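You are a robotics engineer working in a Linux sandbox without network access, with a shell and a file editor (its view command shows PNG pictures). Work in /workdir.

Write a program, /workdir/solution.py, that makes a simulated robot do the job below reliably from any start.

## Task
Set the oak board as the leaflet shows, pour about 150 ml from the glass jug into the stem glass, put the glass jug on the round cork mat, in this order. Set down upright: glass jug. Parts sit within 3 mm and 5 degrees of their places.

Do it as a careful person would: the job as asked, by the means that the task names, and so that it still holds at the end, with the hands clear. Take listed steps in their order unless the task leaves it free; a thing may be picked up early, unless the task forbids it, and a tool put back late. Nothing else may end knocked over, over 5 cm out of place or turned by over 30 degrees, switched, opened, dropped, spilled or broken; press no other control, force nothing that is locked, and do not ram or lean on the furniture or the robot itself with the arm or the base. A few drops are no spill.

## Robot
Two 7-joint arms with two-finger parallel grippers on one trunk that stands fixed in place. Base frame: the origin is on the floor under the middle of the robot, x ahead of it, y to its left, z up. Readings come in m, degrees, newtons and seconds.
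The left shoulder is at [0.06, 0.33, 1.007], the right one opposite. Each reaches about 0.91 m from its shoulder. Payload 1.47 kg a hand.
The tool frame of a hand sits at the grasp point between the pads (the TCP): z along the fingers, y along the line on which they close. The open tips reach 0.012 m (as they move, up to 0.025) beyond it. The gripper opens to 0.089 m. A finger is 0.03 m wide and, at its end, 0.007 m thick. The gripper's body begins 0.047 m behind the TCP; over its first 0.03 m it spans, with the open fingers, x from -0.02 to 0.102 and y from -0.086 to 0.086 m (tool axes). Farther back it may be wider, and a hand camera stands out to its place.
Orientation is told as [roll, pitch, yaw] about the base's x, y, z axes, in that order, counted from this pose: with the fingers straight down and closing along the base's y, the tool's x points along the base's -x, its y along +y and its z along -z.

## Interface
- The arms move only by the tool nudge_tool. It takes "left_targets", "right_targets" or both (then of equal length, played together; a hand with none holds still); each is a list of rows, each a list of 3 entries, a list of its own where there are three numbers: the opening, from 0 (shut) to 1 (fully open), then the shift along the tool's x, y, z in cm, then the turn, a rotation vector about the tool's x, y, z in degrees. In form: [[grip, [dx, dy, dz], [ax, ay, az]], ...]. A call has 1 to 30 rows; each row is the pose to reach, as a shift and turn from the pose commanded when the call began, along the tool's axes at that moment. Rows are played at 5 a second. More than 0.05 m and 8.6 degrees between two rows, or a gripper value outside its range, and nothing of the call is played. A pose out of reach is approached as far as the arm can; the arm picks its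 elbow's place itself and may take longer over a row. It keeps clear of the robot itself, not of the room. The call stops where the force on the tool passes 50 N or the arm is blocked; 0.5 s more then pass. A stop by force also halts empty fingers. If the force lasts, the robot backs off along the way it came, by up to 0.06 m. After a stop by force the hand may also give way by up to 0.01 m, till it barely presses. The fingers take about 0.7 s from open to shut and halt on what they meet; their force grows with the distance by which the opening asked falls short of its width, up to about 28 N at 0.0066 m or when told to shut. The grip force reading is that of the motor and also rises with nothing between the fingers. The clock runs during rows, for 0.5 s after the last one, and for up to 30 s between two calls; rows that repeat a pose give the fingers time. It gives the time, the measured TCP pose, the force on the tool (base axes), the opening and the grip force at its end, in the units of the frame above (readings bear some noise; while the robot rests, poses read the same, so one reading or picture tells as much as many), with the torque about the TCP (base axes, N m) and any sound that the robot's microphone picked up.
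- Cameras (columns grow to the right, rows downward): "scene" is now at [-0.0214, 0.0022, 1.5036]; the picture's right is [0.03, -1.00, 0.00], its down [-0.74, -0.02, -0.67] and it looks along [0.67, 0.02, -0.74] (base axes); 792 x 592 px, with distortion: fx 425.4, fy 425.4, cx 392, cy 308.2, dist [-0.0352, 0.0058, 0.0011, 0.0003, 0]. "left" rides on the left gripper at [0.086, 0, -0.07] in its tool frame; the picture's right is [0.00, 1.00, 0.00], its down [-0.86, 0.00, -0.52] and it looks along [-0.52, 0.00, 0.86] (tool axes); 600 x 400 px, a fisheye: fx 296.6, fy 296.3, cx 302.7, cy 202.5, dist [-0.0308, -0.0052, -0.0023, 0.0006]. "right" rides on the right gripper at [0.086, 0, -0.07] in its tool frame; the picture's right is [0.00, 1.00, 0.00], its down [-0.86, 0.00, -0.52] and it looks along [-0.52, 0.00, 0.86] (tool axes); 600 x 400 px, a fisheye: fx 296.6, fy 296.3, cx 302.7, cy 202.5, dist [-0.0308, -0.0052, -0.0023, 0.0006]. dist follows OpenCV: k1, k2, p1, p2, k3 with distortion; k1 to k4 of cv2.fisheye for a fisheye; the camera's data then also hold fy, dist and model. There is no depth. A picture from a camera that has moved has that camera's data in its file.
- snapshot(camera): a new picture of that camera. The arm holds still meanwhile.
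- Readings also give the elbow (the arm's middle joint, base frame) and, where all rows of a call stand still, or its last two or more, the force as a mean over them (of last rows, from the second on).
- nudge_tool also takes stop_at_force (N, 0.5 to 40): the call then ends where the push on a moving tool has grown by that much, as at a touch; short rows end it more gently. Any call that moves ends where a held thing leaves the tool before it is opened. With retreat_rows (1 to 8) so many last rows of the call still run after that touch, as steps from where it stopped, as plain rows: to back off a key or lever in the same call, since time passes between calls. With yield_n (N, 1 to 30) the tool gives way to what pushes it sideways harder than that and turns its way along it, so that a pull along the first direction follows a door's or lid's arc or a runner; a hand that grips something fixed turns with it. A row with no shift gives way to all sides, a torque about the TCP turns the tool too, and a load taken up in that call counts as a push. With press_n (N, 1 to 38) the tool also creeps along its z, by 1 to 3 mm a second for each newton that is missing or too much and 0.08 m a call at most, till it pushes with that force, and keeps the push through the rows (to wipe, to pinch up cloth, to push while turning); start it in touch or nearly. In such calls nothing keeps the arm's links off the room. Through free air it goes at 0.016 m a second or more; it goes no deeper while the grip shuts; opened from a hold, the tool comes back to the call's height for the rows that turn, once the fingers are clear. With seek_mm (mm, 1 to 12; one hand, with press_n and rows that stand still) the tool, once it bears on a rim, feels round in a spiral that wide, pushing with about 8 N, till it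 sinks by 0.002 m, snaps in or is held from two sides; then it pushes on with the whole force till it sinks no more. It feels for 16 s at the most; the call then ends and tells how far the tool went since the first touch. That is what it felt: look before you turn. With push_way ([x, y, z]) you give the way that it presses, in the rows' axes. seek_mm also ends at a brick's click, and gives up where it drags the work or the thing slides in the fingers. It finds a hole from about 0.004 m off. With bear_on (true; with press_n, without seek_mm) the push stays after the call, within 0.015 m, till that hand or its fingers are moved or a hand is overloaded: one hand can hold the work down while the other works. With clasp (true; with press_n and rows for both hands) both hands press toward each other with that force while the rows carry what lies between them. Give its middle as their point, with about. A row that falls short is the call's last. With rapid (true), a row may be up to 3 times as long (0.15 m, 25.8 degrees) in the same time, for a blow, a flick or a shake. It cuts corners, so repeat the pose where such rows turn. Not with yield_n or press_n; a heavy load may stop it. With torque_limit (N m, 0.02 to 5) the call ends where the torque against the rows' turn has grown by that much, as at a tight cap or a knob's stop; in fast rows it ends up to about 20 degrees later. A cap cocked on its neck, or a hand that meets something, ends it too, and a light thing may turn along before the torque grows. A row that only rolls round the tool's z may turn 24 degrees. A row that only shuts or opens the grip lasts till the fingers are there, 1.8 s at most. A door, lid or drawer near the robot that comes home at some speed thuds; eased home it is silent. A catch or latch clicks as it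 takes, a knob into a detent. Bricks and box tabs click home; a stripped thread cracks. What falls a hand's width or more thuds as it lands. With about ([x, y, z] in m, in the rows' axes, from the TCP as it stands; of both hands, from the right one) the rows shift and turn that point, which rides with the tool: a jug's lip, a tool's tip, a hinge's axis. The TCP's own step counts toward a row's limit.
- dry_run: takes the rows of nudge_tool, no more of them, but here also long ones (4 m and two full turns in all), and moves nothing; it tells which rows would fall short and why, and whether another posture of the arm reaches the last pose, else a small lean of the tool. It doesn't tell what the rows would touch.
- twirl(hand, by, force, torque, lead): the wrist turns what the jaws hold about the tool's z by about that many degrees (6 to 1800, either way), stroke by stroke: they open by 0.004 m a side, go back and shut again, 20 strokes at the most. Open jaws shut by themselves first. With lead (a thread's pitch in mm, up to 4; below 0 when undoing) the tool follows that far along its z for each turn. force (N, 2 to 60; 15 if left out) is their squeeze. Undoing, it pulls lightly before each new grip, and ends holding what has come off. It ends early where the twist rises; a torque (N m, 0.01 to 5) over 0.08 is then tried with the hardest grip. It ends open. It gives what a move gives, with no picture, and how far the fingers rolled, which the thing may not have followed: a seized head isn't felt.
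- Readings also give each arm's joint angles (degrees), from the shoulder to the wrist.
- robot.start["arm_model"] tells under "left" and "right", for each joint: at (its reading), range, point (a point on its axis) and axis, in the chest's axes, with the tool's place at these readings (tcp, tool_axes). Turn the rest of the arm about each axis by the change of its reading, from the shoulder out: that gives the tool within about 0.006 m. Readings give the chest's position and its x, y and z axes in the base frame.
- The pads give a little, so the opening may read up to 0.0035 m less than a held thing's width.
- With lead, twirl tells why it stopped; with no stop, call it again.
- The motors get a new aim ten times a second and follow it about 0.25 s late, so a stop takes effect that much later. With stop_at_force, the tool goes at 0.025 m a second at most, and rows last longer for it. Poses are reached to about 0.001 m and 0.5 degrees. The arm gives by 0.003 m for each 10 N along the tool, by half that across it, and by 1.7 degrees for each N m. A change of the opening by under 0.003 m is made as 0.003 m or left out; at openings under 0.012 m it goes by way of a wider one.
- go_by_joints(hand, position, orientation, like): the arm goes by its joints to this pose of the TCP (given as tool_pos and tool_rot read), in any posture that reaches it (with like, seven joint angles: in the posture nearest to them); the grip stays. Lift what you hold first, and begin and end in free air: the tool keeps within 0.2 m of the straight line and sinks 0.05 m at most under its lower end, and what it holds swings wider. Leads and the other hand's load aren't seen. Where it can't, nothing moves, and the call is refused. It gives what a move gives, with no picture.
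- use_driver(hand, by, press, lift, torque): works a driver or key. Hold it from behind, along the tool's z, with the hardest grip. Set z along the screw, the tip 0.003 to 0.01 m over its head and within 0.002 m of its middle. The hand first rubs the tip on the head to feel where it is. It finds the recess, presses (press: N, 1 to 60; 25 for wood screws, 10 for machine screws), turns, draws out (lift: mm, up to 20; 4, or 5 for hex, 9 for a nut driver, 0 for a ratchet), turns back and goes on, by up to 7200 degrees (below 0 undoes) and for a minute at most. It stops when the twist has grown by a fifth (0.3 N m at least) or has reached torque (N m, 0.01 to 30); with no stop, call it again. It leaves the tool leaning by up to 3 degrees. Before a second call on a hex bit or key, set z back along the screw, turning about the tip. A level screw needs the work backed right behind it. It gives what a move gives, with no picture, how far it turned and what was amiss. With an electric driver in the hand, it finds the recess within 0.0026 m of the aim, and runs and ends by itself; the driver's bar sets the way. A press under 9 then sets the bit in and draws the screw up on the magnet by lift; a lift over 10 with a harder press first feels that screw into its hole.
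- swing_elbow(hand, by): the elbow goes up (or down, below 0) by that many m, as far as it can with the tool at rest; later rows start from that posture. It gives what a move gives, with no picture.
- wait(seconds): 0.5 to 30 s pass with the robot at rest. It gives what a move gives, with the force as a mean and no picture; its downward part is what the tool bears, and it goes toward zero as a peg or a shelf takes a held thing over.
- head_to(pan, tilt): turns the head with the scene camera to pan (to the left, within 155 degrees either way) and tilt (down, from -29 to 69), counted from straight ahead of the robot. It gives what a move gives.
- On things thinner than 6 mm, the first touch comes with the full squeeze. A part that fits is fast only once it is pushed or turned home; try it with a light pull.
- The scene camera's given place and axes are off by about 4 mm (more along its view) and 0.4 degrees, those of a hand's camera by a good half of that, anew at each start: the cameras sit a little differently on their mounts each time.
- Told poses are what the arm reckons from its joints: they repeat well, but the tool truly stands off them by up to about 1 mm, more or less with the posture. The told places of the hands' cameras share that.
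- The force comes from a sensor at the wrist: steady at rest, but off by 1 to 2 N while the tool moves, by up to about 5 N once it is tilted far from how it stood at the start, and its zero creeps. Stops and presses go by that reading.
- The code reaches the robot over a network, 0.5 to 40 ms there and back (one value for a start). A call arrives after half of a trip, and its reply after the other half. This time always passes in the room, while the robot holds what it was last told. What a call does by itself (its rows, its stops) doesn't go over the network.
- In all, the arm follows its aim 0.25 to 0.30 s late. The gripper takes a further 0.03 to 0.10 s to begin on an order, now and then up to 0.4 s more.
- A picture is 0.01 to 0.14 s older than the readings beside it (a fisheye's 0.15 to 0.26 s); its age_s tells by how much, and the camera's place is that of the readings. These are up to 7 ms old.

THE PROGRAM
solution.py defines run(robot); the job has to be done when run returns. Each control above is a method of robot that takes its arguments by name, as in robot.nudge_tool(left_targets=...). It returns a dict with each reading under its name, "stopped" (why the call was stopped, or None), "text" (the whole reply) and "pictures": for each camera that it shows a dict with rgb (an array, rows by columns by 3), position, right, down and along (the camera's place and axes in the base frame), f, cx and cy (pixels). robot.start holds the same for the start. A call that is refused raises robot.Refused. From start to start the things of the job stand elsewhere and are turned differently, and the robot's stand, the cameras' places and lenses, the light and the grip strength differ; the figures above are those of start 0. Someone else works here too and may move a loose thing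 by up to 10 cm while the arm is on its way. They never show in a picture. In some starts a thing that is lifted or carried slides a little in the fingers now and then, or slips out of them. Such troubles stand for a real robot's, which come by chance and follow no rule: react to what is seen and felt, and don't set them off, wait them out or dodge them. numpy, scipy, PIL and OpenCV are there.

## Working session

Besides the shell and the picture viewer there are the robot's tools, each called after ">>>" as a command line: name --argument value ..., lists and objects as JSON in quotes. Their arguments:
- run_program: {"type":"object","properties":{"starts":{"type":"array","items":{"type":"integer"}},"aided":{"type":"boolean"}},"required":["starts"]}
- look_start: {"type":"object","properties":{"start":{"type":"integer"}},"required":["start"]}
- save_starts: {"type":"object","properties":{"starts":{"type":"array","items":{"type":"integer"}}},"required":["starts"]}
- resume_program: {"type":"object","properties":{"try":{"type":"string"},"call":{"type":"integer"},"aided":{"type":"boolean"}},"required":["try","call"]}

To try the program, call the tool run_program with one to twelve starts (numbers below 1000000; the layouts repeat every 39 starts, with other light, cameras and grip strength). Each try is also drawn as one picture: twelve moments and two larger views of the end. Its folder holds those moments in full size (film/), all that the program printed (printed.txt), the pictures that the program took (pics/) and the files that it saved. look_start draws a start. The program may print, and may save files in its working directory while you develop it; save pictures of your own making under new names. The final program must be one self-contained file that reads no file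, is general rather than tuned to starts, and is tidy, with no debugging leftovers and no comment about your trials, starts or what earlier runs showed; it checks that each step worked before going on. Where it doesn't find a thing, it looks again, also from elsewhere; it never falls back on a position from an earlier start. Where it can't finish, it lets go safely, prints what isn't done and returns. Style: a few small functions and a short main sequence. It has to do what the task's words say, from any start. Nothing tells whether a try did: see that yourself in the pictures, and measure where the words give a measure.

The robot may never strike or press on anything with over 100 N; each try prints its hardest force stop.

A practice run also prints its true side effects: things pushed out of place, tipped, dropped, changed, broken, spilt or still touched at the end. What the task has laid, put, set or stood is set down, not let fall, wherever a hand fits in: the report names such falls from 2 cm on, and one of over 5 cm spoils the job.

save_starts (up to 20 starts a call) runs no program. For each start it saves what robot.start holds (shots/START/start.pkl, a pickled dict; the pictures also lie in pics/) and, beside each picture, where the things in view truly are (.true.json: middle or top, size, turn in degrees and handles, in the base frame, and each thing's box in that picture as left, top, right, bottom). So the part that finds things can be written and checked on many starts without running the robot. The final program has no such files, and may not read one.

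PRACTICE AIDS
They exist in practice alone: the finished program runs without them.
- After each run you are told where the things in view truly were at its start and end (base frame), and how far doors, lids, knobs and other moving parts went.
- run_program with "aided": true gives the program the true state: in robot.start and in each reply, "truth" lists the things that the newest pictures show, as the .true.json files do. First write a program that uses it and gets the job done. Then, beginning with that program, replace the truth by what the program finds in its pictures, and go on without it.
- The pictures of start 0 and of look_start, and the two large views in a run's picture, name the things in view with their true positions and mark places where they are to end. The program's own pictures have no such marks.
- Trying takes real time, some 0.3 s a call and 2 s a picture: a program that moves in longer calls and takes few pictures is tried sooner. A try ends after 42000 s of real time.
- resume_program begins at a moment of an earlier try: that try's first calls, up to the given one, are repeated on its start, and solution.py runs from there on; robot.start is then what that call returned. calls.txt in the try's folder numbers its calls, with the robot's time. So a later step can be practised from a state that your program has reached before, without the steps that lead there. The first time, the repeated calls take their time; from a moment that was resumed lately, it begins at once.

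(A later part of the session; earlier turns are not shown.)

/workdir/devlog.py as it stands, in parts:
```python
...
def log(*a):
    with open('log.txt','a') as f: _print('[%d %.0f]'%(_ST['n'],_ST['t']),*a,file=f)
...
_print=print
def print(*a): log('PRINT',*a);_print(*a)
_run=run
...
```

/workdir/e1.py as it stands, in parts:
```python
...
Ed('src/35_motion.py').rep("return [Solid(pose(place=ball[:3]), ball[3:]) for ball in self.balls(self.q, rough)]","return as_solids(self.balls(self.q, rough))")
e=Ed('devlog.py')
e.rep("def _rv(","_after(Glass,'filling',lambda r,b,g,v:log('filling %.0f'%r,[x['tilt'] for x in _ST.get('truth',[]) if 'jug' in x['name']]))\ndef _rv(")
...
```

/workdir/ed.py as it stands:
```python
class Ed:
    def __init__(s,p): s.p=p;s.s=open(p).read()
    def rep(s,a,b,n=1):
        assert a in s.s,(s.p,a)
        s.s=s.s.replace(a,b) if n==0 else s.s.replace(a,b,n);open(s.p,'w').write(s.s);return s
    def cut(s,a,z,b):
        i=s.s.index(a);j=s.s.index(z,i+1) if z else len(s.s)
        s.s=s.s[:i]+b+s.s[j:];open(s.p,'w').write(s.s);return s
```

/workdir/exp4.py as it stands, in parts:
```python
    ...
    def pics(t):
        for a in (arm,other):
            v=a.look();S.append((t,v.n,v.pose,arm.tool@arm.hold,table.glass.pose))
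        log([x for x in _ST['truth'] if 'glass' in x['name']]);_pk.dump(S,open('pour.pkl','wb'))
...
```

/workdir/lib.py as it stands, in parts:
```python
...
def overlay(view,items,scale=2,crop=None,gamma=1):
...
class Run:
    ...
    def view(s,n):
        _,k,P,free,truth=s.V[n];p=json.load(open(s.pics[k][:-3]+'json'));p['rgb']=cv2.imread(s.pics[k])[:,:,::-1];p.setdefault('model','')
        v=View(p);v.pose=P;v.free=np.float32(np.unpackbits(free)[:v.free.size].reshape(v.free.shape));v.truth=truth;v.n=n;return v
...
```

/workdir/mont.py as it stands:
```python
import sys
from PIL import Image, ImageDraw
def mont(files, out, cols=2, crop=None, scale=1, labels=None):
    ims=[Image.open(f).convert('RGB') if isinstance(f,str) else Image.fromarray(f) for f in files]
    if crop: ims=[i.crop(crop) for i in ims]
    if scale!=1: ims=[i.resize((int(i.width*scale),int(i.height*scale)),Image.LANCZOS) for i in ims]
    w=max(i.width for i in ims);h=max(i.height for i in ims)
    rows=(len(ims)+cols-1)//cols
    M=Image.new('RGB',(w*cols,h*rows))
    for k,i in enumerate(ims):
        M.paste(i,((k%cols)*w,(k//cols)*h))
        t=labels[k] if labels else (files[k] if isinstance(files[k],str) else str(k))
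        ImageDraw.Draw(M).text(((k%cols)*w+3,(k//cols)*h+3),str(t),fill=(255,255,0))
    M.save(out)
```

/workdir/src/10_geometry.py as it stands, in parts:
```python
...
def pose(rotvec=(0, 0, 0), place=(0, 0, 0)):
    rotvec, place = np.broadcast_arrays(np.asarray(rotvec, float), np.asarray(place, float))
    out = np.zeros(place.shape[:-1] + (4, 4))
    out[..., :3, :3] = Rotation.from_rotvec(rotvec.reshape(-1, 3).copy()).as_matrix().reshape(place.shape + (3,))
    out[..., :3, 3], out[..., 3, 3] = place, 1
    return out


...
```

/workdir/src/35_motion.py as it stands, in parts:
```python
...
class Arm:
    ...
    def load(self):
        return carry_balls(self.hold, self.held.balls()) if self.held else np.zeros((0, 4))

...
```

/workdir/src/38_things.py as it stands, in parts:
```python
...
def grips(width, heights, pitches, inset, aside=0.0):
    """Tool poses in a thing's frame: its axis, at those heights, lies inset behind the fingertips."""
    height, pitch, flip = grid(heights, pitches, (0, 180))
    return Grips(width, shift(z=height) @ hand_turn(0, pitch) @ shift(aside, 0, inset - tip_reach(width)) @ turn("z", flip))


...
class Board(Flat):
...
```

>>> run_program --starts '[117,119,122,127,132,148]' --aided true

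```text
start 117: the program ran to its end; ended at 2188 s after 1415 calls; force stops 0; side effects: none; picture: runs/033_start117/film.png
truly, at the start (base frame, m): oak board middle [0.729, 0.115, 0.752], turned -98.0 degrees; stem glass middle [0.669, 0.39, 0.833], turned 175.0 degrees; jar of sesame seeds middle [0.567, -0.343, 0.79], turned -106.0 degrees; jar of hemp seeds middle [0.63, -0.267, 0.79], turned -75.0 degrees; jar of chia seeds middle [0.745, -0.366, 0.79], turned 89.0 degrees; covered dish of goji berries middle [0.484, -0.123, 0.762], turned 6.0 degrees; garnish strawberry middle [0.654, -0.356, 0.761], turned 39.0 degrees; wooden seed scoop middle [0.582, -0.218, 0.762], turned 82.0 degrees; red paper straw middle [0.743, 0.545, 0.759], turned -95.0 degrees; green paper straw middle [0.739, 0.505, 0.759], turned -95.0 degrees; glass jug middle [0.803, 0.378, 0.808], turned -95.0 degrees; round cork mat top [0.533, 0.054, 0.748], turned -101.0 degrees
truly, at the end (base frame, m): oak board middle [0.729, 0.115, 0.752], turned -98.0 degrees; stem glass middle [0.743, 0.215, 0.835], turned 168.0 degrees; jar of sesame seeds middle [0.77, 0.11, 0.792], turned 171.0 degrees; jar of hemp seeds middle [0.761, 0.048, 0.792], turned -128.0 degrees; jar of chia seeds middle [0.753, -0.013, 0.792], turned 156.0 degrees; covered dish of goji berries middle [0.681, 0.008, 0.772], turned -31.0 degrees; garnish strawberry middle [0.684, 0.072, 0.763], turned 89.0 degrees; wooden seed scoop middle [0.583, -0.216, 0.762], turned 21.0 degrees; red paper straw middle [0.842, 0.223, 0.744], turned 172.0 degrees; green paper straw middle [0.667, 0.157, 0.844], turned 60.0 degrees; glass jug middle [0.553, 0.056, 0.808], turned -88.0 degrees
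Trouble: the scoop is no longer where it was
FAILED face scoop
Trouble: the red straw is nowhere to be seen
Trouble: the board was not seen in its place
Trouble: no way to take the red straw
Trouble: no way to take the red straw
Trouble: no way to take the red straw
FAILED put red straw
Trouble: the board was not seen in its place
Trouble: the board was not seen in its place
Trouble: the board was not seen in its place
Trouble: the board was not seen in its place
Trouble: the board was not seen in its place
FAILED put green straw
Trouble: the jug is no longer where it was
Trouble: the jug is no longer where it was
Trouble: the jug is no longer where it was
Trouble: the jug is no longer where it was
FAILED pour 
Done.

start 119: the program ran to its end; ended at 2644 s after 1711 calls; force stops 0; side effects: serve jug is still touched; picture: runs/033_start119/film.png
truly, at the start (base frame, m): oak board middle [0.731, 0.051, 0.752], turned -88.0 degrees; stem glass middle [0.646, 0.323, 0.833], turned -158.0 degrees; jar of sesame seeds middle [0.634, -0.211, 0.79], turned -2.0 degrees; jar of hemp seeds middle [0.595, -0.068, 0.76], turned 178.0 degrees; jar of chia seeds middle [0.7, -0.25, 0.79], turned -90.0 degrees; covered dish of goji berries middle [0.54, -0.383, 0.767], turned -72.0 degrees; garnish strawberry middle [0.662, -0.151, 0.761], turned -148.0 degrees; wooden seed scoop middle [0.53, -0.221, 0.762], turned 89.0 degrees; red paper straw middle [0.642, 0.495, 0.759], turned -68.0 degrees; green paper straw middle [0.657, 0.458, 0.759], turned -68.0 degrees; glass jug middle [0.771, 0.373, 0.808], turned -68.0 degrees; round cork mat top [0.554, 0.029, 0.748], turned -110.0 degrees
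truly, at the end (base frame, m): oak board middle [0.731, 0.051, 0.752], turned -88.0 degrees; stem glass middle [0.729, 0.152, 0.835], turned -177.0 degrees; jar of sesame seeds middle [0.771, 0.053, 0.792], turned 23.0 degrees; jar of hemp seeds middle [0.773, -0.01, 0.792], turned -130.0 degrees; jar of chia seeds middle [0.774, -0.072, 0.792], turned -17.0 degrees; covered dish of goji berries middle [0.7, -0.061, 0.772], turned 115.0 degrees; garnish strawberry middle [0.696, 0.001, 0.763], turned 145.0 degrees; wooden seed scoop middle [0.693, 0.053, 0.796], turned -9.0 degrees; red paper straw middle [0.775, 0.086, 0.844], turned 69.0 degrees; green paper straw middle [0.691, 0.111, 0.854], turned 105.0 degrees; glass jug middle [0.614, 0.335, 0.813], turned 87.0 degrees; round cork mat top [0.554, 0.029, 0.748], turned -110.0 degrees; dark grey board middle [0.68, 0.402, 0.749], turned -158.0 degrees; round cork mat middle [0.554, 0.029, 0.744], turned -110.0 degrees; serving leaflet middle [0.95, -0.04, 0.873], turned -88.0 degrees; dark grey board middle [0.618, -0.25, 0.749], turned -90.0 degrees
Trouble: the strawberry is no longer where it was
Trouble: the glass is no longer where it was
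Trouble: the glass is no longer where it was
Trouble: the scoop is no longer where it was
Trouble: the scoop is no longer where it was
Trouble: the scoop does not show in close views
Trouble: no way to take the scoop
FAILED face scoop
Trouble: the board was not seen in its place
Trouble: the scoop is no longer where it was
Trouble: the scoop is no longer where it was
Trouble: the red straw is nowhere to be seen
Trouble: the red straw is nowhere to be seen
Trouble: the red straw is nowhere to be seen
FAILED put red straw
Trouble: the board was not seen in its place
Trouble: the board is nowhere to be seen
Trouble: the board was not seen in its place
Trouble: the board is nowhere to be seen
Trouble: the board was not seen in its place
FAILED put green straw
Trouble: the jug is no longer where it was
Trouble: the jug is no longer where it was
Trouble: the jug does not go down
Trouble: the jug does not go down
Trouble: the left hand fell 113 mm and 8 degrees short (out of reach)
Trouble: the left hand fell 112 mm and 8 degrees short (out of reach)
Trouble: the left hand fell 112 mm and 8 degrees short (out of reach)
Trouble: the left hand fell 112 mm and 8 degrees short (out of reach)
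FAILED put jug
Trouble: the jug does not go down
Trouble: the jug does not go down
Trouble: the jug does not go down
Trouble: the jug does not go down
Trouble: the jug does not go down
Trouble: the jug does not go down
Trouble: the jug does not go down
Trouble: the jug does not go down
Trouble: the jug does not go down
Trouble: the jug does not go down
Trouble: the jug does not go down
Trouble: the jug does not go down
FAILED clear_hands 
Trouble: the jug does not go down
Trouble: the jug does not go down
Trouble: the jug does not go down
Trouble: the jug does not go down
Trouble: the jug does not go down
Trouble: the jug does not go down
Done.

start 122: the program ran to its end; ended at 2298 s after 1555 calls; force stops 0; side effects: none; picture: runs/033_start122/film.png
truly, at the start (base frame, m): oak board middle [0.665, -0.064, 0.752], turned -88.0 degrees; stem glass middle [0.633, 0.412, 0.833], turned 43.0 degrees; jar of sesame seeds middle [0.556, -0.501, 0.79], turned 127.0 degrees; jar of hemp seeds middle [0.484, -0.471, 0.79], turned 0.0 degrees; jar of chia seeds middle [0.654, -0.333, 0.79], turned 26.0 degrees; covered dish of goji berries middle [0.574, -0.39, 0.77], turned -123.0 degrees; garnish strawberry middle [0.53, -0.268, 0.757], turned -75.0 degrees; wooden seed scoop middle [0.48, -0.372, 0.762], turned 89.0 degrees; red paper straw middle [0.699, 0.253, 0.759], turned 133.0 degrees; green paper straw middle [0.672, 0.283, 0.759], turned 133.0 degrees; glass jug middle [0.535, 0.32, 0.808], turned 133.0 degrees; round cork mat top [0.48, -0.044, 0.748], turned -88.0 degrees
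truly, at the end (base frame, m): oak board middle [0.665, -0.064, 0.752], turned -88.0 degrees; stem glass middle [0.663, 0.037, 0.835], turned 132.0 degrees; jar of sesame seeds middle [0.705, -0.062, 0.792], turned -160.0 degrees; jar of hemp seeds middle [0.707, -0.125, 0.792], turned -93.0 degrees; jar of chia seeds middle [0.71, -0.186, 0.792], turned -29.0 degrees; covered dish of goji berries middle [0.635, -0.176, 0.772], turned -83.0 degrees; garnish strawberry middle [0.627, -0.114, 0.763], turned 104.0 degrees; wooden seed scoop middle [0.571, -0.398, 0.757], turned -5.0 degrees; red paper straw middle [0.635, 0.426, 0.752], turned -90.0 degrees; green paper straw middle [0.607, -0.022, 0.845], turned 24.0 degrees; glass jug middle [0.462, -0.038, 0.808], turned 75.0 degrees; round cork mat top [0.48, -0.044, 0.748], turned -88.0 degrees; dark grey board middle [0.568, -0.4, 0.749], turned -90.0 degrees; dark grey board middle [0.63, 0.327, 0.749], turned 43.0 degrees
Trouble: the fingers did not find the scoop
Trouble: the fingers did not find the scoop
FAILED face scoop
Trouble: the glass is no longer where it was
Trouble: the glass is no longer where it was
Trouble: the board was not seen in its place
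Trouble: the board was not seen in its place
FAILED put glass
Trouble: no way to take the red straw
FAILED put red straw
Done.

start 127: the program ran to its end; ended at 3262 s after 2358 calls; force stops 0; side effects: none; picture: runs/033_start127/film.png
truly, at the start (base frame, m): oak board middle [0.642, -0.036, 0.752], turned -89.0 degrees; stem glass middle [0.713, 0.386, 0.833], turned 3.0 degrees; jar of sesame seeds middle [0.594, -0.41, 0.79], turned 103.0 degrees; jar of hemp seeds middle [0.339, -0.477, 0.76], turned 98.0 degrees; jar of chia seeds middle [0.597, -0.288, 0.79], turned 116.0 degrees; covered dish of goji berries middle [0.524, -0.309, 0.77], turned -69.0 degrees; garnish strawberry middle [0.618, -0.465, 0.761], turned -89.0 degrees; wooden seed scoop middle [0.436, -0.373, 0.762], turned 94.0 degrees; red paper straw middle [0.663, 0.221, 0.759], turned 93.0 degrees; green paper straw middle [0.661, 0.261, 0.759], turned 93.0 degrees; glass jug middle [0.579, 0.378, 0.808], turned 93.0 degrees; round cork mat top [0.441, 0.014, 0.748], turned -99.0 degrees
truly, at the end (base frame, m): oak board middle [0.642, -0.036, 0.752], turned -89.0 degrees; stem glass middle [0.639, 0.063, 0.835], turned 81.0 degrees; jar of sesame seeds middle [0.683, -0.035, 0.792], turned -108.0 degrees; jar of hemp seeds middle [0.684, -0.097, 0.792], turned 63.0 degrees; jar of chia seeds middle [0.685, -0.16, 0.792], turned 72.0 degrees; covered dish of goji berries middle [0.611, -0.149, 0.772], turned 94.0 degrees; garnish strawberry middle [0.606, -0.088, 0.763], turned -23.0 degrees; wooden seed scoop middle [0.604, -0.033, 0.796], turned -60.0 degrees; red paper straw middle [0.703, -0.001, 0.845], turned 9.0 degrees; green paper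 straw middle [0.59, -0.005, 0.845], turned -53.0 degrees; glass jug middle [0.58, 0.377, 0.808], turned 94.0 degrees; round cork mat top [0.441, 0.014, 0.748], turned -99.0 degrees; dark grey board middle [0.526, -0.393, 0.749], turned -84.0 degrees; dark grey board middle [0.657, 0.322, 0.749], turned 3.0 degrees
Trouble: the scoop is no longer where it was
FAILED face scoop
Trouble: the board was not seen in its place
Trouble: the fingers did not find the red straw
Trouble: the board was not seen in its place
Trouble: the board was not seen in its place
Trouble: the board was not seen in its place
FAILED put red straw
Trouble: the board was not seen in its place
Trouble: the board was not seen in its place
Trouble: the board was not seen in its place
Trouble: the board was not seen in its place
Trouble: the board was not seen in its place
FAILED put green straw
Trouble: the glass is no longer where it was
Trouble: the glass is nowhere to be seen
FAILED pour 
Trouble: the jug is nowhere to be seen
Trouble: the jug is nowhere to be seen
Trouble: the jug is nowhere to be seen
Trouble: the jug does not show in close views
Trouble: the jug does not show in close views
Trouble: the jug is nowhere to be seen
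FAILED put jug
Done.

start 132: the program ran to its end; ended at 3673 s after 2608 calls; force stops 0; side effects: spilled 229 ml or g; something was spilt; picture: runs/033_start132/film.png
truly, at the start (base frame, m): oak board middle [0.569, 0.011, 0.752], turned -87.0 degrees; stem glass middle [0.469, 0.448, 0.833], turned 53.0 degrees; jar of sesame seeds middle [0.525, -0.335, 0.79], turned 147.0 degrees; jar of hemp seeds middle [0.535, -0.263, 0.79], turned -73.0 degrees; jar of chia seeds middle [0.393, -0.388, 0.79], turned 32.0 degrees; covered dish of goji berries middle [0.447, -0.275, 0.77], turned -115.0 degrees; garnish strawberry middle [0.409, -0.179, 0.761], turned 92.0 degrees; wooden seed scoop middle [0.375, -0.268, 0.762], turned 90.0 degrees; red paper straw middle [0.561, 0.303, 0.759], turned 143.0 degrees; green paper straw middle [0.529, 0.327, 0.759], turned 143.0 degrees; glass jug middle [0.387, 0.341, 0.808], turned 143.0 degrees; round cork mat top [0.388, 0.014, 0.748], turned -75.0 degrees
truly, at the end (base frame, m): oak board middle [0.569, 0.011, 0.752], turned -87.0 degrees; jar of sesame seeds middle [0.609, 0.014, 0.792], turned -50.0 degrees; jar of hemp seeds middle [0.612, -0.049, 0.792], turned 126.0 degrees; jar of chia seeds middle [0.614, -0.111, 0.792], turned 3.0 degrees; covered dish of goji berries middle [0.541, -0.102, 0.772], turned 9.0 degrees; garnish strawberry middle [0.535, -0.041, 0.763], turned -91.0 degrees; wooden seed scoop middle [0.372, -0.269, 0.761], turned 10.0 degrees; red paper straw middle [0.526, 0.107, 0.768], turned 64.0 degrees; green paper straw middle [0.476, 0.032, 0.844], turned 59.0 degrees; glass jug middle [0.428, 0.378, 0.808], turned 106.0 degrees; round cork mat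 top [0.388, 0.014, 0.748], turned -75.0 degrees; dark grey board middle [0.48, 0.364, 0.749], turned 53.0 degrees; dark grey board middle [0.464, -0.294, 0.749], turned -88.0 degrees
t (stopped in row 5 (left hand): the force on the tool changed by as much as was asked; the commanded pose now lies on the row's line, as far along as the tool got)
Trouble: the left hand fell 5 mm and 0 degrees short (stopped in row 5 (left hand): the force on the tool changed by as much as was asked; the commanded pose now lies on the row's line, as far along as the tool got)
Trouble: the left hand fell 5 mm and 1 degrees short (stopped in row 5 (left hand): the force on the tool changed by as much as was asked; the commanded pose now lies on the row's line, as far along as the tool got)
Trouble: the left hand fell 6 mm and 0 degrees short (stopped in row 5 (left hand): the force on the tool changed by as much as was asked; the commanded pose now lies on the row's line, as far along as the tool got)
FAILED put glass
Trouble: the glass does not go down
Trouble: the glass does not go down
Trouble: the glass does not go down
Trouble: the glass does not go down
Trouble: the glass does not go down
Trouble: the glass does not go down
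Trouble: the right hand fell 21 mm and 0 degrees short (stopped in row 3 (right hand): the force on the tool changed by as much as was asked; the commanded pose now lies on the row's line, as far along as the tool got)
Trouble: the right hand fell 18 mm and 1 degrees short (stopped in row 4 (right hand): the force on the tool changed by as much as was asked; the commanded pose now lies on the row's line, as far along as the tool got)
Trouble: the red straw is no longer where it was
FAILED put red straw
Trouble: the glass does not go down
Trouble: the glass does not go down
Trouble: the glass does not go down
Trouble: the glass does not go down
Trouble: the glass does not go down
Trouble: the glass does not go down
Trouble: the jug is no longer where it was
FAILED put green straw
Trouble: the glass does not go down
Trouble: the glass does not go down
Trouble: the glass does not go down
Trouble: the glass does not go down
Trouble: the glass does not go down
Trouble: the glass does not go down
Trouble: the glass slipped out of the hand
Trouble: the glass is nowhere to be seen
Trouble: the glass is nowhere to be seen
Trouble: the glass does not show in close views
FAILED pour 
Trouble: the jug is nowhere to be seen
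Trouble: the jug is nowhere to be seen
Trouble: the jug is nowhere to be seen
Trouble: the jug does not show in close views
Trouble: the jug is nowhere to be seen
Trouble: the jug is nowhere to be seen
FAILED put jug
Done.

start 148: the program ran to its end; ended at 2303 s after 1497 calls; force stops 0; side effects: none; picture: runs/033_start148/film.png
truly, at the start (base frame, m): oak board middle [0.657, 0.111, 0.752], turned -85.0 degrees; stem glass middle [0.526, 0.53, 0.833], turned 82.0 degrees; jar of sesame seeds middle [0.544, -0.434, 0.76], turned -1.0 degrees; jar of hemp seeds middle [0.63, -0.197, 0.79], turned 31.0 degrees; jar of chia seeds middle [0.56, -0.194, 0.79], turned -29.0 degrees; covered dish of goji berries middle [0.474, -0.119, 0.768], turned -155.0 degrees; garnish strawberry middle [0.584, -0.095, 0.751], turned -180.0 degrees; wooden seed scoop middle [0.48, -0.222, 0.762], turned 89.0 degrees; red paper straw middle [0.677, 0.448, 0.759], turned 172.0 degrees; green paper straw middle [0.637, 0.453, 0.759], turned 172.0 degrees; glass jug middle [0.507, 0.397, 0.808], turned 172.0 degrees; round cork mat top [0.472, 0.106, 0.748], turned -86.0 degrees
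truly, at the end (base frame, m): oak board middle [0.657, 0.111, 0.752], turned -85.0 degrees; stem glass middle [0.526, 0.53, 0.833], turned 82.0 degrees; jar of sesame seeds middle [0.697, 0.114, 0.792], turned -163.0 degrees; jar of hemp seeds middle [0.702, 0.053, 0.792], turned 124.0 degrees; jar of chia seeds middle [0.707, -0.01, 0.792], turned 52.0 degrees; covered dish of goji berries middle [0.633, -0.003, 0.772], turned 70.0 degrees; garnish strawberry middle [0.624, 0.058, 0.763], turned 58.0 degrees; wooden seed scoop middle [0.619, 0.112, 0.796], turned 32.0 degrees; red paper straw middle [0.765, 0.07, 0.744], turned 11.0 degrees; green paper straw middle [0.598, 0.15, 0.845], turned 88.0 degrees; glass jug middle [0.452, 0.106, 0.808], turned 90.0 degrees; round cork mat top [0.472, 0.106, 0.748], turned -86.0 degrees; dark grey board middle [0.577, 0.462, 0.749], turned 82.0 degrees
Trouble: the scoop is no longer where it was
Trouble: no way to take the scoop
FAILED face scoop
Trouble: the glass is no longer where it was
Trouble: the glass is no longer where it was
Trouble: the glass is no longer where it was
Trouble: the scoop is no longer where it was
Trouble: the glass is no longer where it was
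Trouble: the glass is no longer where it was
FAILED put glass
Trouble: the scoop is no longer where it was
Trouble: the red straw is nowhere to be seen
Trouble: the red straw is nowhere to be seen
FAILED put red straw
Trouble: the scoop is no longer where it was
Trouble: the scoop is no longer where it was
Trouble: the scoop is no longer where it was
Trouble: no free way for the right arm
Trouble: no free way for the right arm
Trouble: no free way for the right arm
Trouble: no free way for the right arm
FAILED pour 
Done.
```

```bash
cd /workdir
python3 - <<'E'
from ed import Ed
Ed('devlog.py').rep("def print(*a): log('PRINT',*a);_print(*a)","def print(*a): log('PRINT',*a);a[0].startswith('Trouble') or _print(*a)")
E
cat > sg.sh <<'E'
#!/bin/sh
# sg.sh RUN step-regex [grep -v extra] : the log of one step
awk -v p="$2" '{b=b"\n"$0} /STEP/{if($0~"STEP.*"p){print b;exit};b=""}' /workdir/runs/$1/log.txt | grep -v "as much as was asked;.* | \|^$${3:+\\|$3}" | sed 's/  */ /g;s/\[ /[/g;s/ \]/]/g;s/^\[\([0-9]*\) [0-9]*\]/\1/;s/ [0-9.]*s$//;s/PRINT Trouble/T/;s/score //;s/share //;s/True/+/' | cut -c1-${W:-130}
E
sed -i 's/\^\$\${3/^\\$${3/' sg.sh; chmod +x sg.sh; ./sg.sh 033_start117 scoop "anchor [12]\|squeeze" | head -50
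```

```text
388 follow scoop + 0.76 0.79 err [1. -1.3 -0.9] tilt 94.1/94
388 find scoop + 0.76 0.78 err [1. -1.3 -0.9] tilt 94.2/94
388 plan scoop cost 1.31 right 0.012 pitch 45 camup -0.7 z 0.043 [-23. 19. 14. 115. 52. 62. -125.]
394 follow scoop + 0.57 0.80 err [0.5 -1.7 -0.9] tilt 94.2/94
398 closed 11.8 F 27.8
405 hold [-0.3 -0. 0.4] [0. -0.3 -0.] err [-0.8 0.5 -0.7] sh 0.65 slid [-0.7 0.3 1.1] tilt 93.7/94.0 w 11.8 F 28.3
408 hold [-0.1 -0. 0.3] [0. -0.2 -0.] err [-1.2 0.4 -0.2] sh 0.65 slid [-0.3 0.3 0.8] tilt 94.0/95.0 w 11.8 F 27.6
411 hold [-0.1 -0. 0.2] [0. -0.2 -0.] err [-1.6 0.7 -0.1] sh 0.65 slid [-0.1 0. 1.] tilt 93.9/95.0 w 11.8 F 27.8
413 steer off [-0. 0.4 0.6] [0.24, -0.1, 1.15]
426 follow scoop + 0.77 0.81 err [0.5 -1.7 -0.7] tilt 94.8/95
426 find scoop + 0.77 0.82 err [0.6 -1.5 -0.6] tilt 94.8/95
426 plan scoop cost 1.31 right 0.012 pitch 45 camup -0.7 z 0.043 [-23. 19. 14. 115. 53. 63. -126.]
432 follow scoop + 0.56 0.81 err [0.2 -1.7 -0.6] tilt 94.8/95
436 closed 11.8 F 28.0
444 hold [-0.3 -0.1 0.1] [0. -0.3 -0.] err [-1.6 0.2 -0.1] sh 0.70 slid [-0.3 -0. -0.8] tilt 0.7/1.0 w 11.8 F 28.1
447 hold [0.9 -0. 0.6] [0. 0.4 -0.] err [-0.6 0.1 0.6] sh 0.60 slid [-0.4 -0. -0.7] tilt 0.4/0.0 w 11.8 F 27.6
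450 hold [-0.8 -0. -0.2] [0. -0.5 -0.] err [-2.2 0.2 -0.] sh 0.65 slid [0.3 -0.1 -0.4] tilt 0.1/0.0 w 11.8 F 27.7
450 anchor 3 [0.7 -0.7 0.8] [-0.2 0.1 -0.3] 0.63
452 steer off [0.6 0.1 0.] [-0.1, 1.06, 0.66]
454 steer off [0.5 -0.2 3.9] [2.11, 1.37, 1.37]
455 hold [-0.7 0. -0.4] [-0. -0.3 0.] err [-2.4 -0.1 -0.1] sh 0.76 slid [-0.2 0.2 -0.8] tilt 0.6/0.0 w 11.8 F 28.1
457 steer off [-0.9 0.7 0.2] [-0.06, 1.08, 0.58]
458 hold [2.5 0. 1.8] [-0. 1.2 0.] err [0.1 0.7 1.9] sh 0.72 slid [0. -0.5 -0.7] tilt 0.8/0.0 w 11.8 F 28.1
460 steer off [-0.3 -0.3 -0.2] [-0.15, 1.03, 0.56]
462 steer off [0.1 -0.3 -0.] [0.05, 1.16, 0.59]
463 hold [-3.3 0. -2.] [-0. -1.7 0.] err [-2.9 -0.6 -0.3] sh 0.75 slid [-0.7 0.7 -0.9] tilt 0.9/0.0 w 11.8 F 28.1
465 steer off [0. 0.4 -0.4] [-0.19, 1.08, 0.43]
466 hold [2.2 0. 1.7] [-0. 1.1 0.] err [-0.8 -0.2 1.2] sh 0.82 slid [-0.3 0.4 -0.4] tilt 0.3/0.0 w 11.8 F 27.8
468 steer off [0.2 0. 0.] [-0.17, 1.11, 0.63]
470 steer off [0.7 -0.3 0.1] [2.46, 1.37, 0.68]
471 hold [-3. 0. -1.8] [-0. -1.6 0.] err [-4.1 0.2 -0.4] sh 0.76 slid [-0.4 -0.1 -1.] tilt 1.6/0.0 w 11.8 F 27.5
473 steer off [-1.4 0.2 0.1] [-0.11, 1.0, 0.61]
474 hold [2.3 0. 1.8] [-0. 1.1 0.] err [-1.4 0.4 1.4] sh 0.77 slid [-0.6 -0.2 -0.7] tilt 0.2/1.0 w 11.8 F 27.9
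476 steer off [0.6 -0.4 0.] [-0.13, 1.14, 0.55]
478 steer off [0.5 -0.4 0.9] [1.7, 0.17, 0.84]
479 hold [-2.7 -0. -1.8] [0. -1.4 -0.] err [-4.8 0.2 -1.6] sh 0.75 slid [-0.2 0. 0.1] tilt 1.8/1.0 w 11.8 F 27.8
481 steer off [0.3 -0.2 -0.8] [-0.2, 1.03, 0.57]
482 hold [2.3 0. 1.6] [0. 1.3 -0.] err [-2.1 -0.1 1.3] sh 0.81 slid [-0.4 0.3 -0.8] tilt 0.4/2.0 w 11.8 F 27.6
484 steer off [-1. 1. 0.6] [-0.19, 1.08, 0.78]
486 steer off [-1. 0.9 5.2] [-0.13, 0.92, 1.22]
487 hold [-0.2 -0. 0.] [0. -0.1 -0.] err [-3.5 -0.2 1.6] sh 0.81 slid [0.8 0.4 -1.1] tilt 0.4/2.0 w 11.8 F 28.2
489 steer off [0. 0. 0.] [-0.03, 1.06, 0.38]
490 hold [0.3 0. 0.4] [-0. 0.1 0.] err [-3.2 -0.2 2.1] sh 0.60 slid [0.8 0.4 -1.1] tilt 0.4/2.0 w 11.8 F 27.7
490 ENTER False
497 hold [-0.1 -0. -0.1] [0. -0. -0.] err [-2.1 1.1 0.7] sh 0.63 slid [-0.4 -0.9 0.2] tilt 94.7/93.0 w 11.8 F 27.9
500 hold [-0.1 -0. -0.3] [0. -0.1 -0.] err [-2.8 0.2 1.] sh 0.67 slid [0.1 -0.1 -0.5] tilt 94.7/93.0 w 11.8 F 27.7
503 hold [0.1 -0. -0.2] [-0. 0. 0.] err [-2.8 0.8 0.6] sh 0.64 slid [0.2 -0.7 -0.2] tilt 94.7/93.0 w 11.8 F 27.7
505 steer off [0.3 -0.3 0.5] [-0.04, -0.49, 0.25]
518 follow scoop + 0.77 0.80 err [0.8 -1.4 -0.6] tilt 94.6/94
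518 find scoop + 0.77 0.80 err [0.8 -1.4 -0.6] tilt 94.6/94
```

```bash
cd /workdir; for s in 117 122; do echo == $s; ./sg.sh 033_start$s "red straw" "anchor [12]" | head -32; done
```

```text
== 117
790 follow red straw + 0.78 0.61 err [-0.8 0.7 0.7] tilt 90.1/90
790 find red straw + 0.78 0.61 err [-0.8 0.6 0.7] tilt 90.0/90
790 plan red straw cost 3.02 left 0.008 pitch 30 camup 0.9 z 0.176 [-44. 19. 22. 116. 21. 22. 132.]
797 follow red straw + 0.55 0.49 err [0.3 -0.1 0.7] tilt 90.0/90
800 squeeze asked 7.2 got 7.0 F 0.8
801 closed 7.0 F 0.8
809 hold [-0.7 -0. -0.3] [-0. 2.9 -0.] err [3.1 0.8 2.3] sh 0.31 slid [-1.2 -0.2 -0.1] tilt 2.8/0.0 w 7.0 F 1.1
812 hold [-0. 0. 0.] [0. 0. -0.] err [3. 0.2 2.4] sh 0.25 slid [-1.1 0.4 -0.2] tilt 0.3/3.0 w 7.0 F 0.9
815 hold [-0. 0. 0.] [0. 0. -0.] err [2.8 0.7 2.5] sh 0.27 slid [-0.9 -0.1 -0.2] tilt 0.2/3.0 w 7.0 F 1.4
815 anchor 3 [0.9 -0.4 0.] [-0. 0. -0.] 0.37
817 steer off [-0.1 -0.8 -0.1] [2.15, 1.92, 2.21]
819 steer off [1. 0. 5.5] [1.92, 1.78, 2.09]
820 hold [-0. 0. 0.] [0. 0. -0.] err [1.6 0.9 3.2] sh 0.23 slid [0.3 -0.3 -1.] tilt 0.2/3.0 w 7.0 F 1.9
822 steer off [0.1 0. -0.2] [2.3, 2.0, 2.11]
823 hold [-0. 0. 0.] [0. 0. -0.] err [1.5 0.9 3.4] sh 0.24 slid [0.4 -0.4 -1.1] tilt 0.2/3.0 w 7.0 F 1.5
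825 steer off [-0. -0.1 -0.1] [2.42, 2.0, 2.1]
827 steer off [-0.4 0. 2.7] [2.17, 1.89, 2.03]
828 hold [-0.1 0. -0.] [-0. 1.2 -0.] err [0.3 0.6 5.6] sh 0.31 SLID [2.8 -0. -2.2] tilt 1.1/3.0 w 7.0 F 1.1
830 steer off [-0.1 -0.1 0.] [2.04, 1.97, 2.01]
831 hold [0. 0. 0.] [0. -0. 0.] err [0.2 0.6 5.5] sh 0.29 SLID [2.9 -0.1 -2.1] tilt 1.1/3.0 w 7.0 F 1.4
833 steer off [0.7 0.2 -0.1] [2.17, 2.01, 2.01]
835 steer off [-0.3 0.5 0.5] [2.11, 1.96, 3.2]
836 hold [0. 0. 0.] [0. -0. 0.] err [-1.1 0.4 6.4] sh 0.22 SLID [4.2 0.2 -3.] tilt 1.1/3.0 w 7.0 F 1.4
836 ENTER +
838 steer off [0.2 0.1 9.2] [2.31, 2.0, 2.14]
840 steer off [-0.4 -0.2 -0.4] [2.03, 1.97, 2.52]
855 follow red straw False -0.02 0.02 err [-51.5 -70.9 101.1] tilt 0.0/90
855 find red straw False -0.02 0.02 err [-51.5 -70.9 101.1] tilt 0.0/90
867 find red straw False 0.01 0.03 err [-51.5 -70.9 101.1] tilt 0.0/90
879 find red straw False -0.04 0.01 err [-51.5 -70.9 101.1] tilt 0.0/90
891 find red straw False 0.00 0.02 err [-51.5 -70.9 101.1] tilt 0.0/90
903 find red straw False -0.00 0.01 err [-51.5 -70.9 101.1] tilt 0.0/90
== 122
1014 PRINT FAILED put glass
1027 follow red straw + 0.72 0.50 err [0.5 -0.1 -0.8] tilt 89.9/90
1027 find red straw + 0.72 0.50 err [0.5 -0.1 -0.8] tilt 89.8/90
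1027 plan red straw cost 3.17 left 0.008 pitch 50 camup -0.6 z 0.183 [42. 20. -12. 116. -64. 50. 121.]
1033 follow red straw + 0.54 0.61 err [0.7 0.6 -0.8] tilt 90.2/90
1036 squeeze asked 7.2 got 7.0 F 0.6
1037 closed 7.0 F 0.6
1045 hold [-0.7 -0.1 1.1] [0.2 -0.7 -0.1] err [-0.1 -0.2 1.8] sh 0.51 SLID [-2. 1.1 0.4] tilt 1.1/179.0 w 7.8 F 0.9
1048 hold [-0.3 -0. 0.5] [0.1 0.1 -0.] err [-0.6 -0.3 2.2] sh 0.49 SLID [-1.6 1.1 0.4] tilt 0.1/180.0 w 7.8 F 0.5
1051 hold [-0.2 -0. 0.2] [0. 0.1 0.] err [-0.1 -0.6 2.6] sh 0.51 SLID [-2.2 1.3 0.2] tilt 0.2/180.0 w 7.8 F 0.5
1051 anchor 3 [2.5 -0.6 -0.2] [-0. 0. -0.1] 0.68
1053 steer off [0.1 0.1 0.1] [0.84, 0.09, -0.86]
1055 steer off [0.1 -0.3 -0.3] [0.84, 0.0, -0.39]
1056 hold [-2.7 0. -2.8] [-0. 0.1 0.] err [-0.5 -0.2 2.7] sh 0.50 SLID [-4.4 1. -2.8] tilt 0.2/180.0 w 7.0 F 1.0
1058 steer off [0. 0.2 -0.2] [0.75, -0.01, -0.82]
1059 hold [0. -0. -0.] [-0. -0. 0.] err [-0.4 -0. 3.] sh 0.50 SLID [-4.4 0.9 -3.1] tilt 0.2/180.0 w 7.0 F 0.5
1061 steer off [0.1 0. 0.] [0.75, -0.04, -0.81]
1063 steer off [0.1 -0.2 2.1] [0.76, -0.11, -0.86]
1064 hold [-1.9 -0. -1.3] [0. 0.2 -0.] err [0.1 0.3 2.6] sh 0.54 SLID [-6.6 0.5 -4.2] tilt 0.4/180.0 w 7.0 F 0.3
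1066 steer off [-0.1 -0.2 0.4] [0.99, 0.0, -0.82]
1067 hold [0.1 -0. -0.] [0. -0.1 0.] err [-0.7 -0.4 2.7] sh 0.51 SLID [-5.8 1.1 -4.3] tilt 0.4/180.0 w 7.0 F 0.6
1069 steer off [-0.7 0.2 0.1] [0.86, -0.06, -0.84]
1071 steer off [0.7 -0. -0.1] [0.84, -0.03, -0.32]
1072 hold [-2.3 -0. -3.1] [0. -0.1 -0.] err [-0.4 -0.2 2.3] sh 0.50 SLID [-8.5 0.9 -6.9] tilt 0.3/180.0 w 7.0 F 0.6
1074 steer off [0.1 -0.1 0.1] [0.74, -0.04, -0.83]
1075 hold [0.1 0. -0.1] [-0. -0. 0.] err [-0.5 -0.3 2.2] sh 0.49 SLID [-8.5 1. -6.9] tilt 0.3/180.0 w 7.0 F 0.3
1077 steer off [-0.8 -0.2 0.2] [0.81, 0.11, -0.87]
1079 steer off [0.1 -0.5 2.1] [0.75, 0.11, -0.85]
1080 hold [-2.1 0. -1.7] [-0. 0.1 0.] err [-0.3 -0.4 2.3] sh 0.53 SLID [-10.6 1.1 -8.8] tilt 0.4/180.0 w 7.0 F 0.5
1082 steer off [-0.1 0.1 -0.1] [0.71, 0.09, -0.92]
1083 hold [0.1 -0. -0.1] [-0. -0.1 0.] err [-0.2 -0.3 2.3] sh 0.50 SLID [-10.6 1. -8.8] tilt 0.3/180.0 w 7.0 F 0.4
1085 steer off [-0.1 0.2 0.] [0.8, 0.05, -0.84]
```

```bash
cd /workdir && python3 show.py 033_start117 full 801:ref 809:hold 820:hold && cp v/a.png v/b.png && python3 show.py 033_start122 full 1037:ref 1051 1056:hold && python3 -c "
import cv2,numpy as np
cv2.imwrite('v/a.png',np.vstack([cv2.imread('v/b.png'),cv2.imread('v/a.png')]))"
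```

```text
(no output)
```

View /workdir/v/a.png

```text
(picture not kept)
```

```bash
cd /workdir
W=120 ./sg.sh 033_start127 "green straw" "anchor [2]\|squeeze\|find" | head -34;  for s in 122 148; do W=120 ./sg.sh 033_start$s "green straw" "anchor [12]\|squeeze\|find" | grep -B3 -A3 ENTER; done
```

```text
1036 PRINT FAILED put red straw
1050 follow green straw + 0.75 0.43 err [-0.8 0.8 0.5] tilt 89.8/90
1050 plan green straw cost 1.60 left 0.008 pitch 30 camup 0.9 z 0.081 [5. 12. 1. 125. -21. 14. -152.]
1056 follow green straw + 0.43 0.41 err [-0.9 0.8 0.6] tilt 89.8/90
1069 closed 7.7 F 0.5
1077 hold [-0.9 -0.1 2.3] [-0. 0.1 -0.1] err [-1.4 -0.8 1.1] sh 0.64 SLID [0.9 1.6 0.2] tilt 0.3/180.0 w 7.3 F 0.4
1077 anchor 1 [-0.7 0.6 -0.1] [0. 0. -0.] 0.46
1080 hold [-0. 0. -0.] [-0. -0.1 -0.] err [-1.3 -0.5 1.6] sh 0.65 SLID [0.7 1.3 -0.3] tilt 0.2/180.0 w 7.3 F 0.3
1083 hold [0. -0. -0.] [0. 0. 0.] err [-0.9 -0.7 0.7] sh 0.63 SLID [0.4 1.5 0.5] tilt 0.1/180.0 w 7.3 F 0.1
1083 anchor 3 [-0.7 0.6 -0.1] [-0. 0. 0.] 0.42
1085 steer off [-0.1 -0. 0.] [-0.62, -0.07, 0.03]
1087 steer off [-0.2 -0. 0.] [-0.69, -0.15, 0.03]
1088 hold [-0. -0. 0.1] [0. 0.2 0.] err [-1.1 -0.7 0.8] sh 0.66 SLID [0.6 1.5 0.6] tilt 0.2/180.0 w 7.3 F 0.5
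1088 ENTER +
1090 steer off [0.3 -0. 0.1] [-0.58, -0.13, 0.17]
1106 T: the board was not seen in its place
1130 anchor 1 [0.3 -5.7 -0.2] [0. 0. -0.2] 0.44
1130 T: the board was not seen in its place
1154 T: the board was not seen in its place
1177 T: the board was not seen in its place
1200 anchor 1 [-0.1 -3.5 -0.1] [0. 0. -0.1] 0.46
1200 anchor 1 [-6.1 -0.1 -0.5] [-0. -0. -0.1] 0.48
1200 anchor 1 [-0.5 0.6 0.2] [-0. 0. -0.2] 0.27
1200 follow green straw False 0.30 0.08 err [-4.6 11.8 -0.3] tilt 0.0/172
1223 T: the board was not seen in its place
1223 STEP put green straw False
1399 steer off [-0.7 0.1 -0.1] [1.38, 0.25, -0.61]
1401 steer off [0.4 -0.3 0.7] [1.38, 0.21, -0.78]
1402 hold [0.1 -0. 0.] [0. 0.4 0.] err [-0.4 0.1 1.1] sh 0.57 slid [0.6 -0.6 0.5] tilt 0.2/180.0 w 7.0 F 1.0
1402 ENTER +
1404 steer off [0.8 0.4 -0.9] [1.45, 0.19, -0.54]
1421 follow green straw + 0.69 0.35 err [2.6 2.2 0.9] tilt 0.1/180
1421 SEATS green straw [-2.5 -0.2 1.] [0.2 0.1 -135.2] err [-0.1 1.7 -0.1] tilt 0.0/180
1332 steer off [-0.5 0.2 -0.1] [1.12, 0.32, 0.38]
1334 steer off [-0.3 0. -0.4] [0.93, 0.49, 0.47]
1335 hold [-0. 0. -0.] [-0. 0.1 -0.] err [-0.7 -0.4 0.4] sh 0.54 SLID [0.5 0.5 4.] tilt 0.4/0.0 w 7.0 F 0.2
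1335 ENTER +
1337 steer off [-0.1 0. 0.3] [1.03, 0.57, 0.44]
1351 follow green straw + 0.79 0.37 err [1.2 -0.3 1.2] tilt 0.2/0
1351 SEATS green straw [-0.4 0.5 0.6] [0.2 0. -119.9] err [0.6 -0. 0.7] tilt 0.0/0
```

```bash
cd /workdir && cat > q.py <<'E'
from lib import *
ims=[];lab=[]
for s,ns in ((127,(1106,1130,1200)),(122,())):
    R=Run(f'033_start{s}');b=Board('board');b.pose=[f for f in R.fits if f[1]=='board'][5][2]
    if not ns: ns=[int(l[1:].split()[0]) for l in open(R.dir+'/log.txt') if 'board was not' in l][:1]
    for n in ns:
        for k in [k for k in sorted(R.V) if k<=n][-3:][:(2 if n==1200 else 3 if s==122 else 1)][-2:]:
            v=R.view(k);p=json.load(open(R.pics[R.V[k][1]][:-3]+'json'));v.pose=pose(Rotation.from_matrix(np.column_stack([p['right'],p['down'],p['along']])).as_rotvec(),p['position'])
            ims.append(overlay(v,[(b.shape,b.pose)],1));lab.append(f'{s} {k}')
mont(ims[:6],'v/a.png',3,labels=lab[:6])
E
python3 q.py
```

```text
(no output)
```

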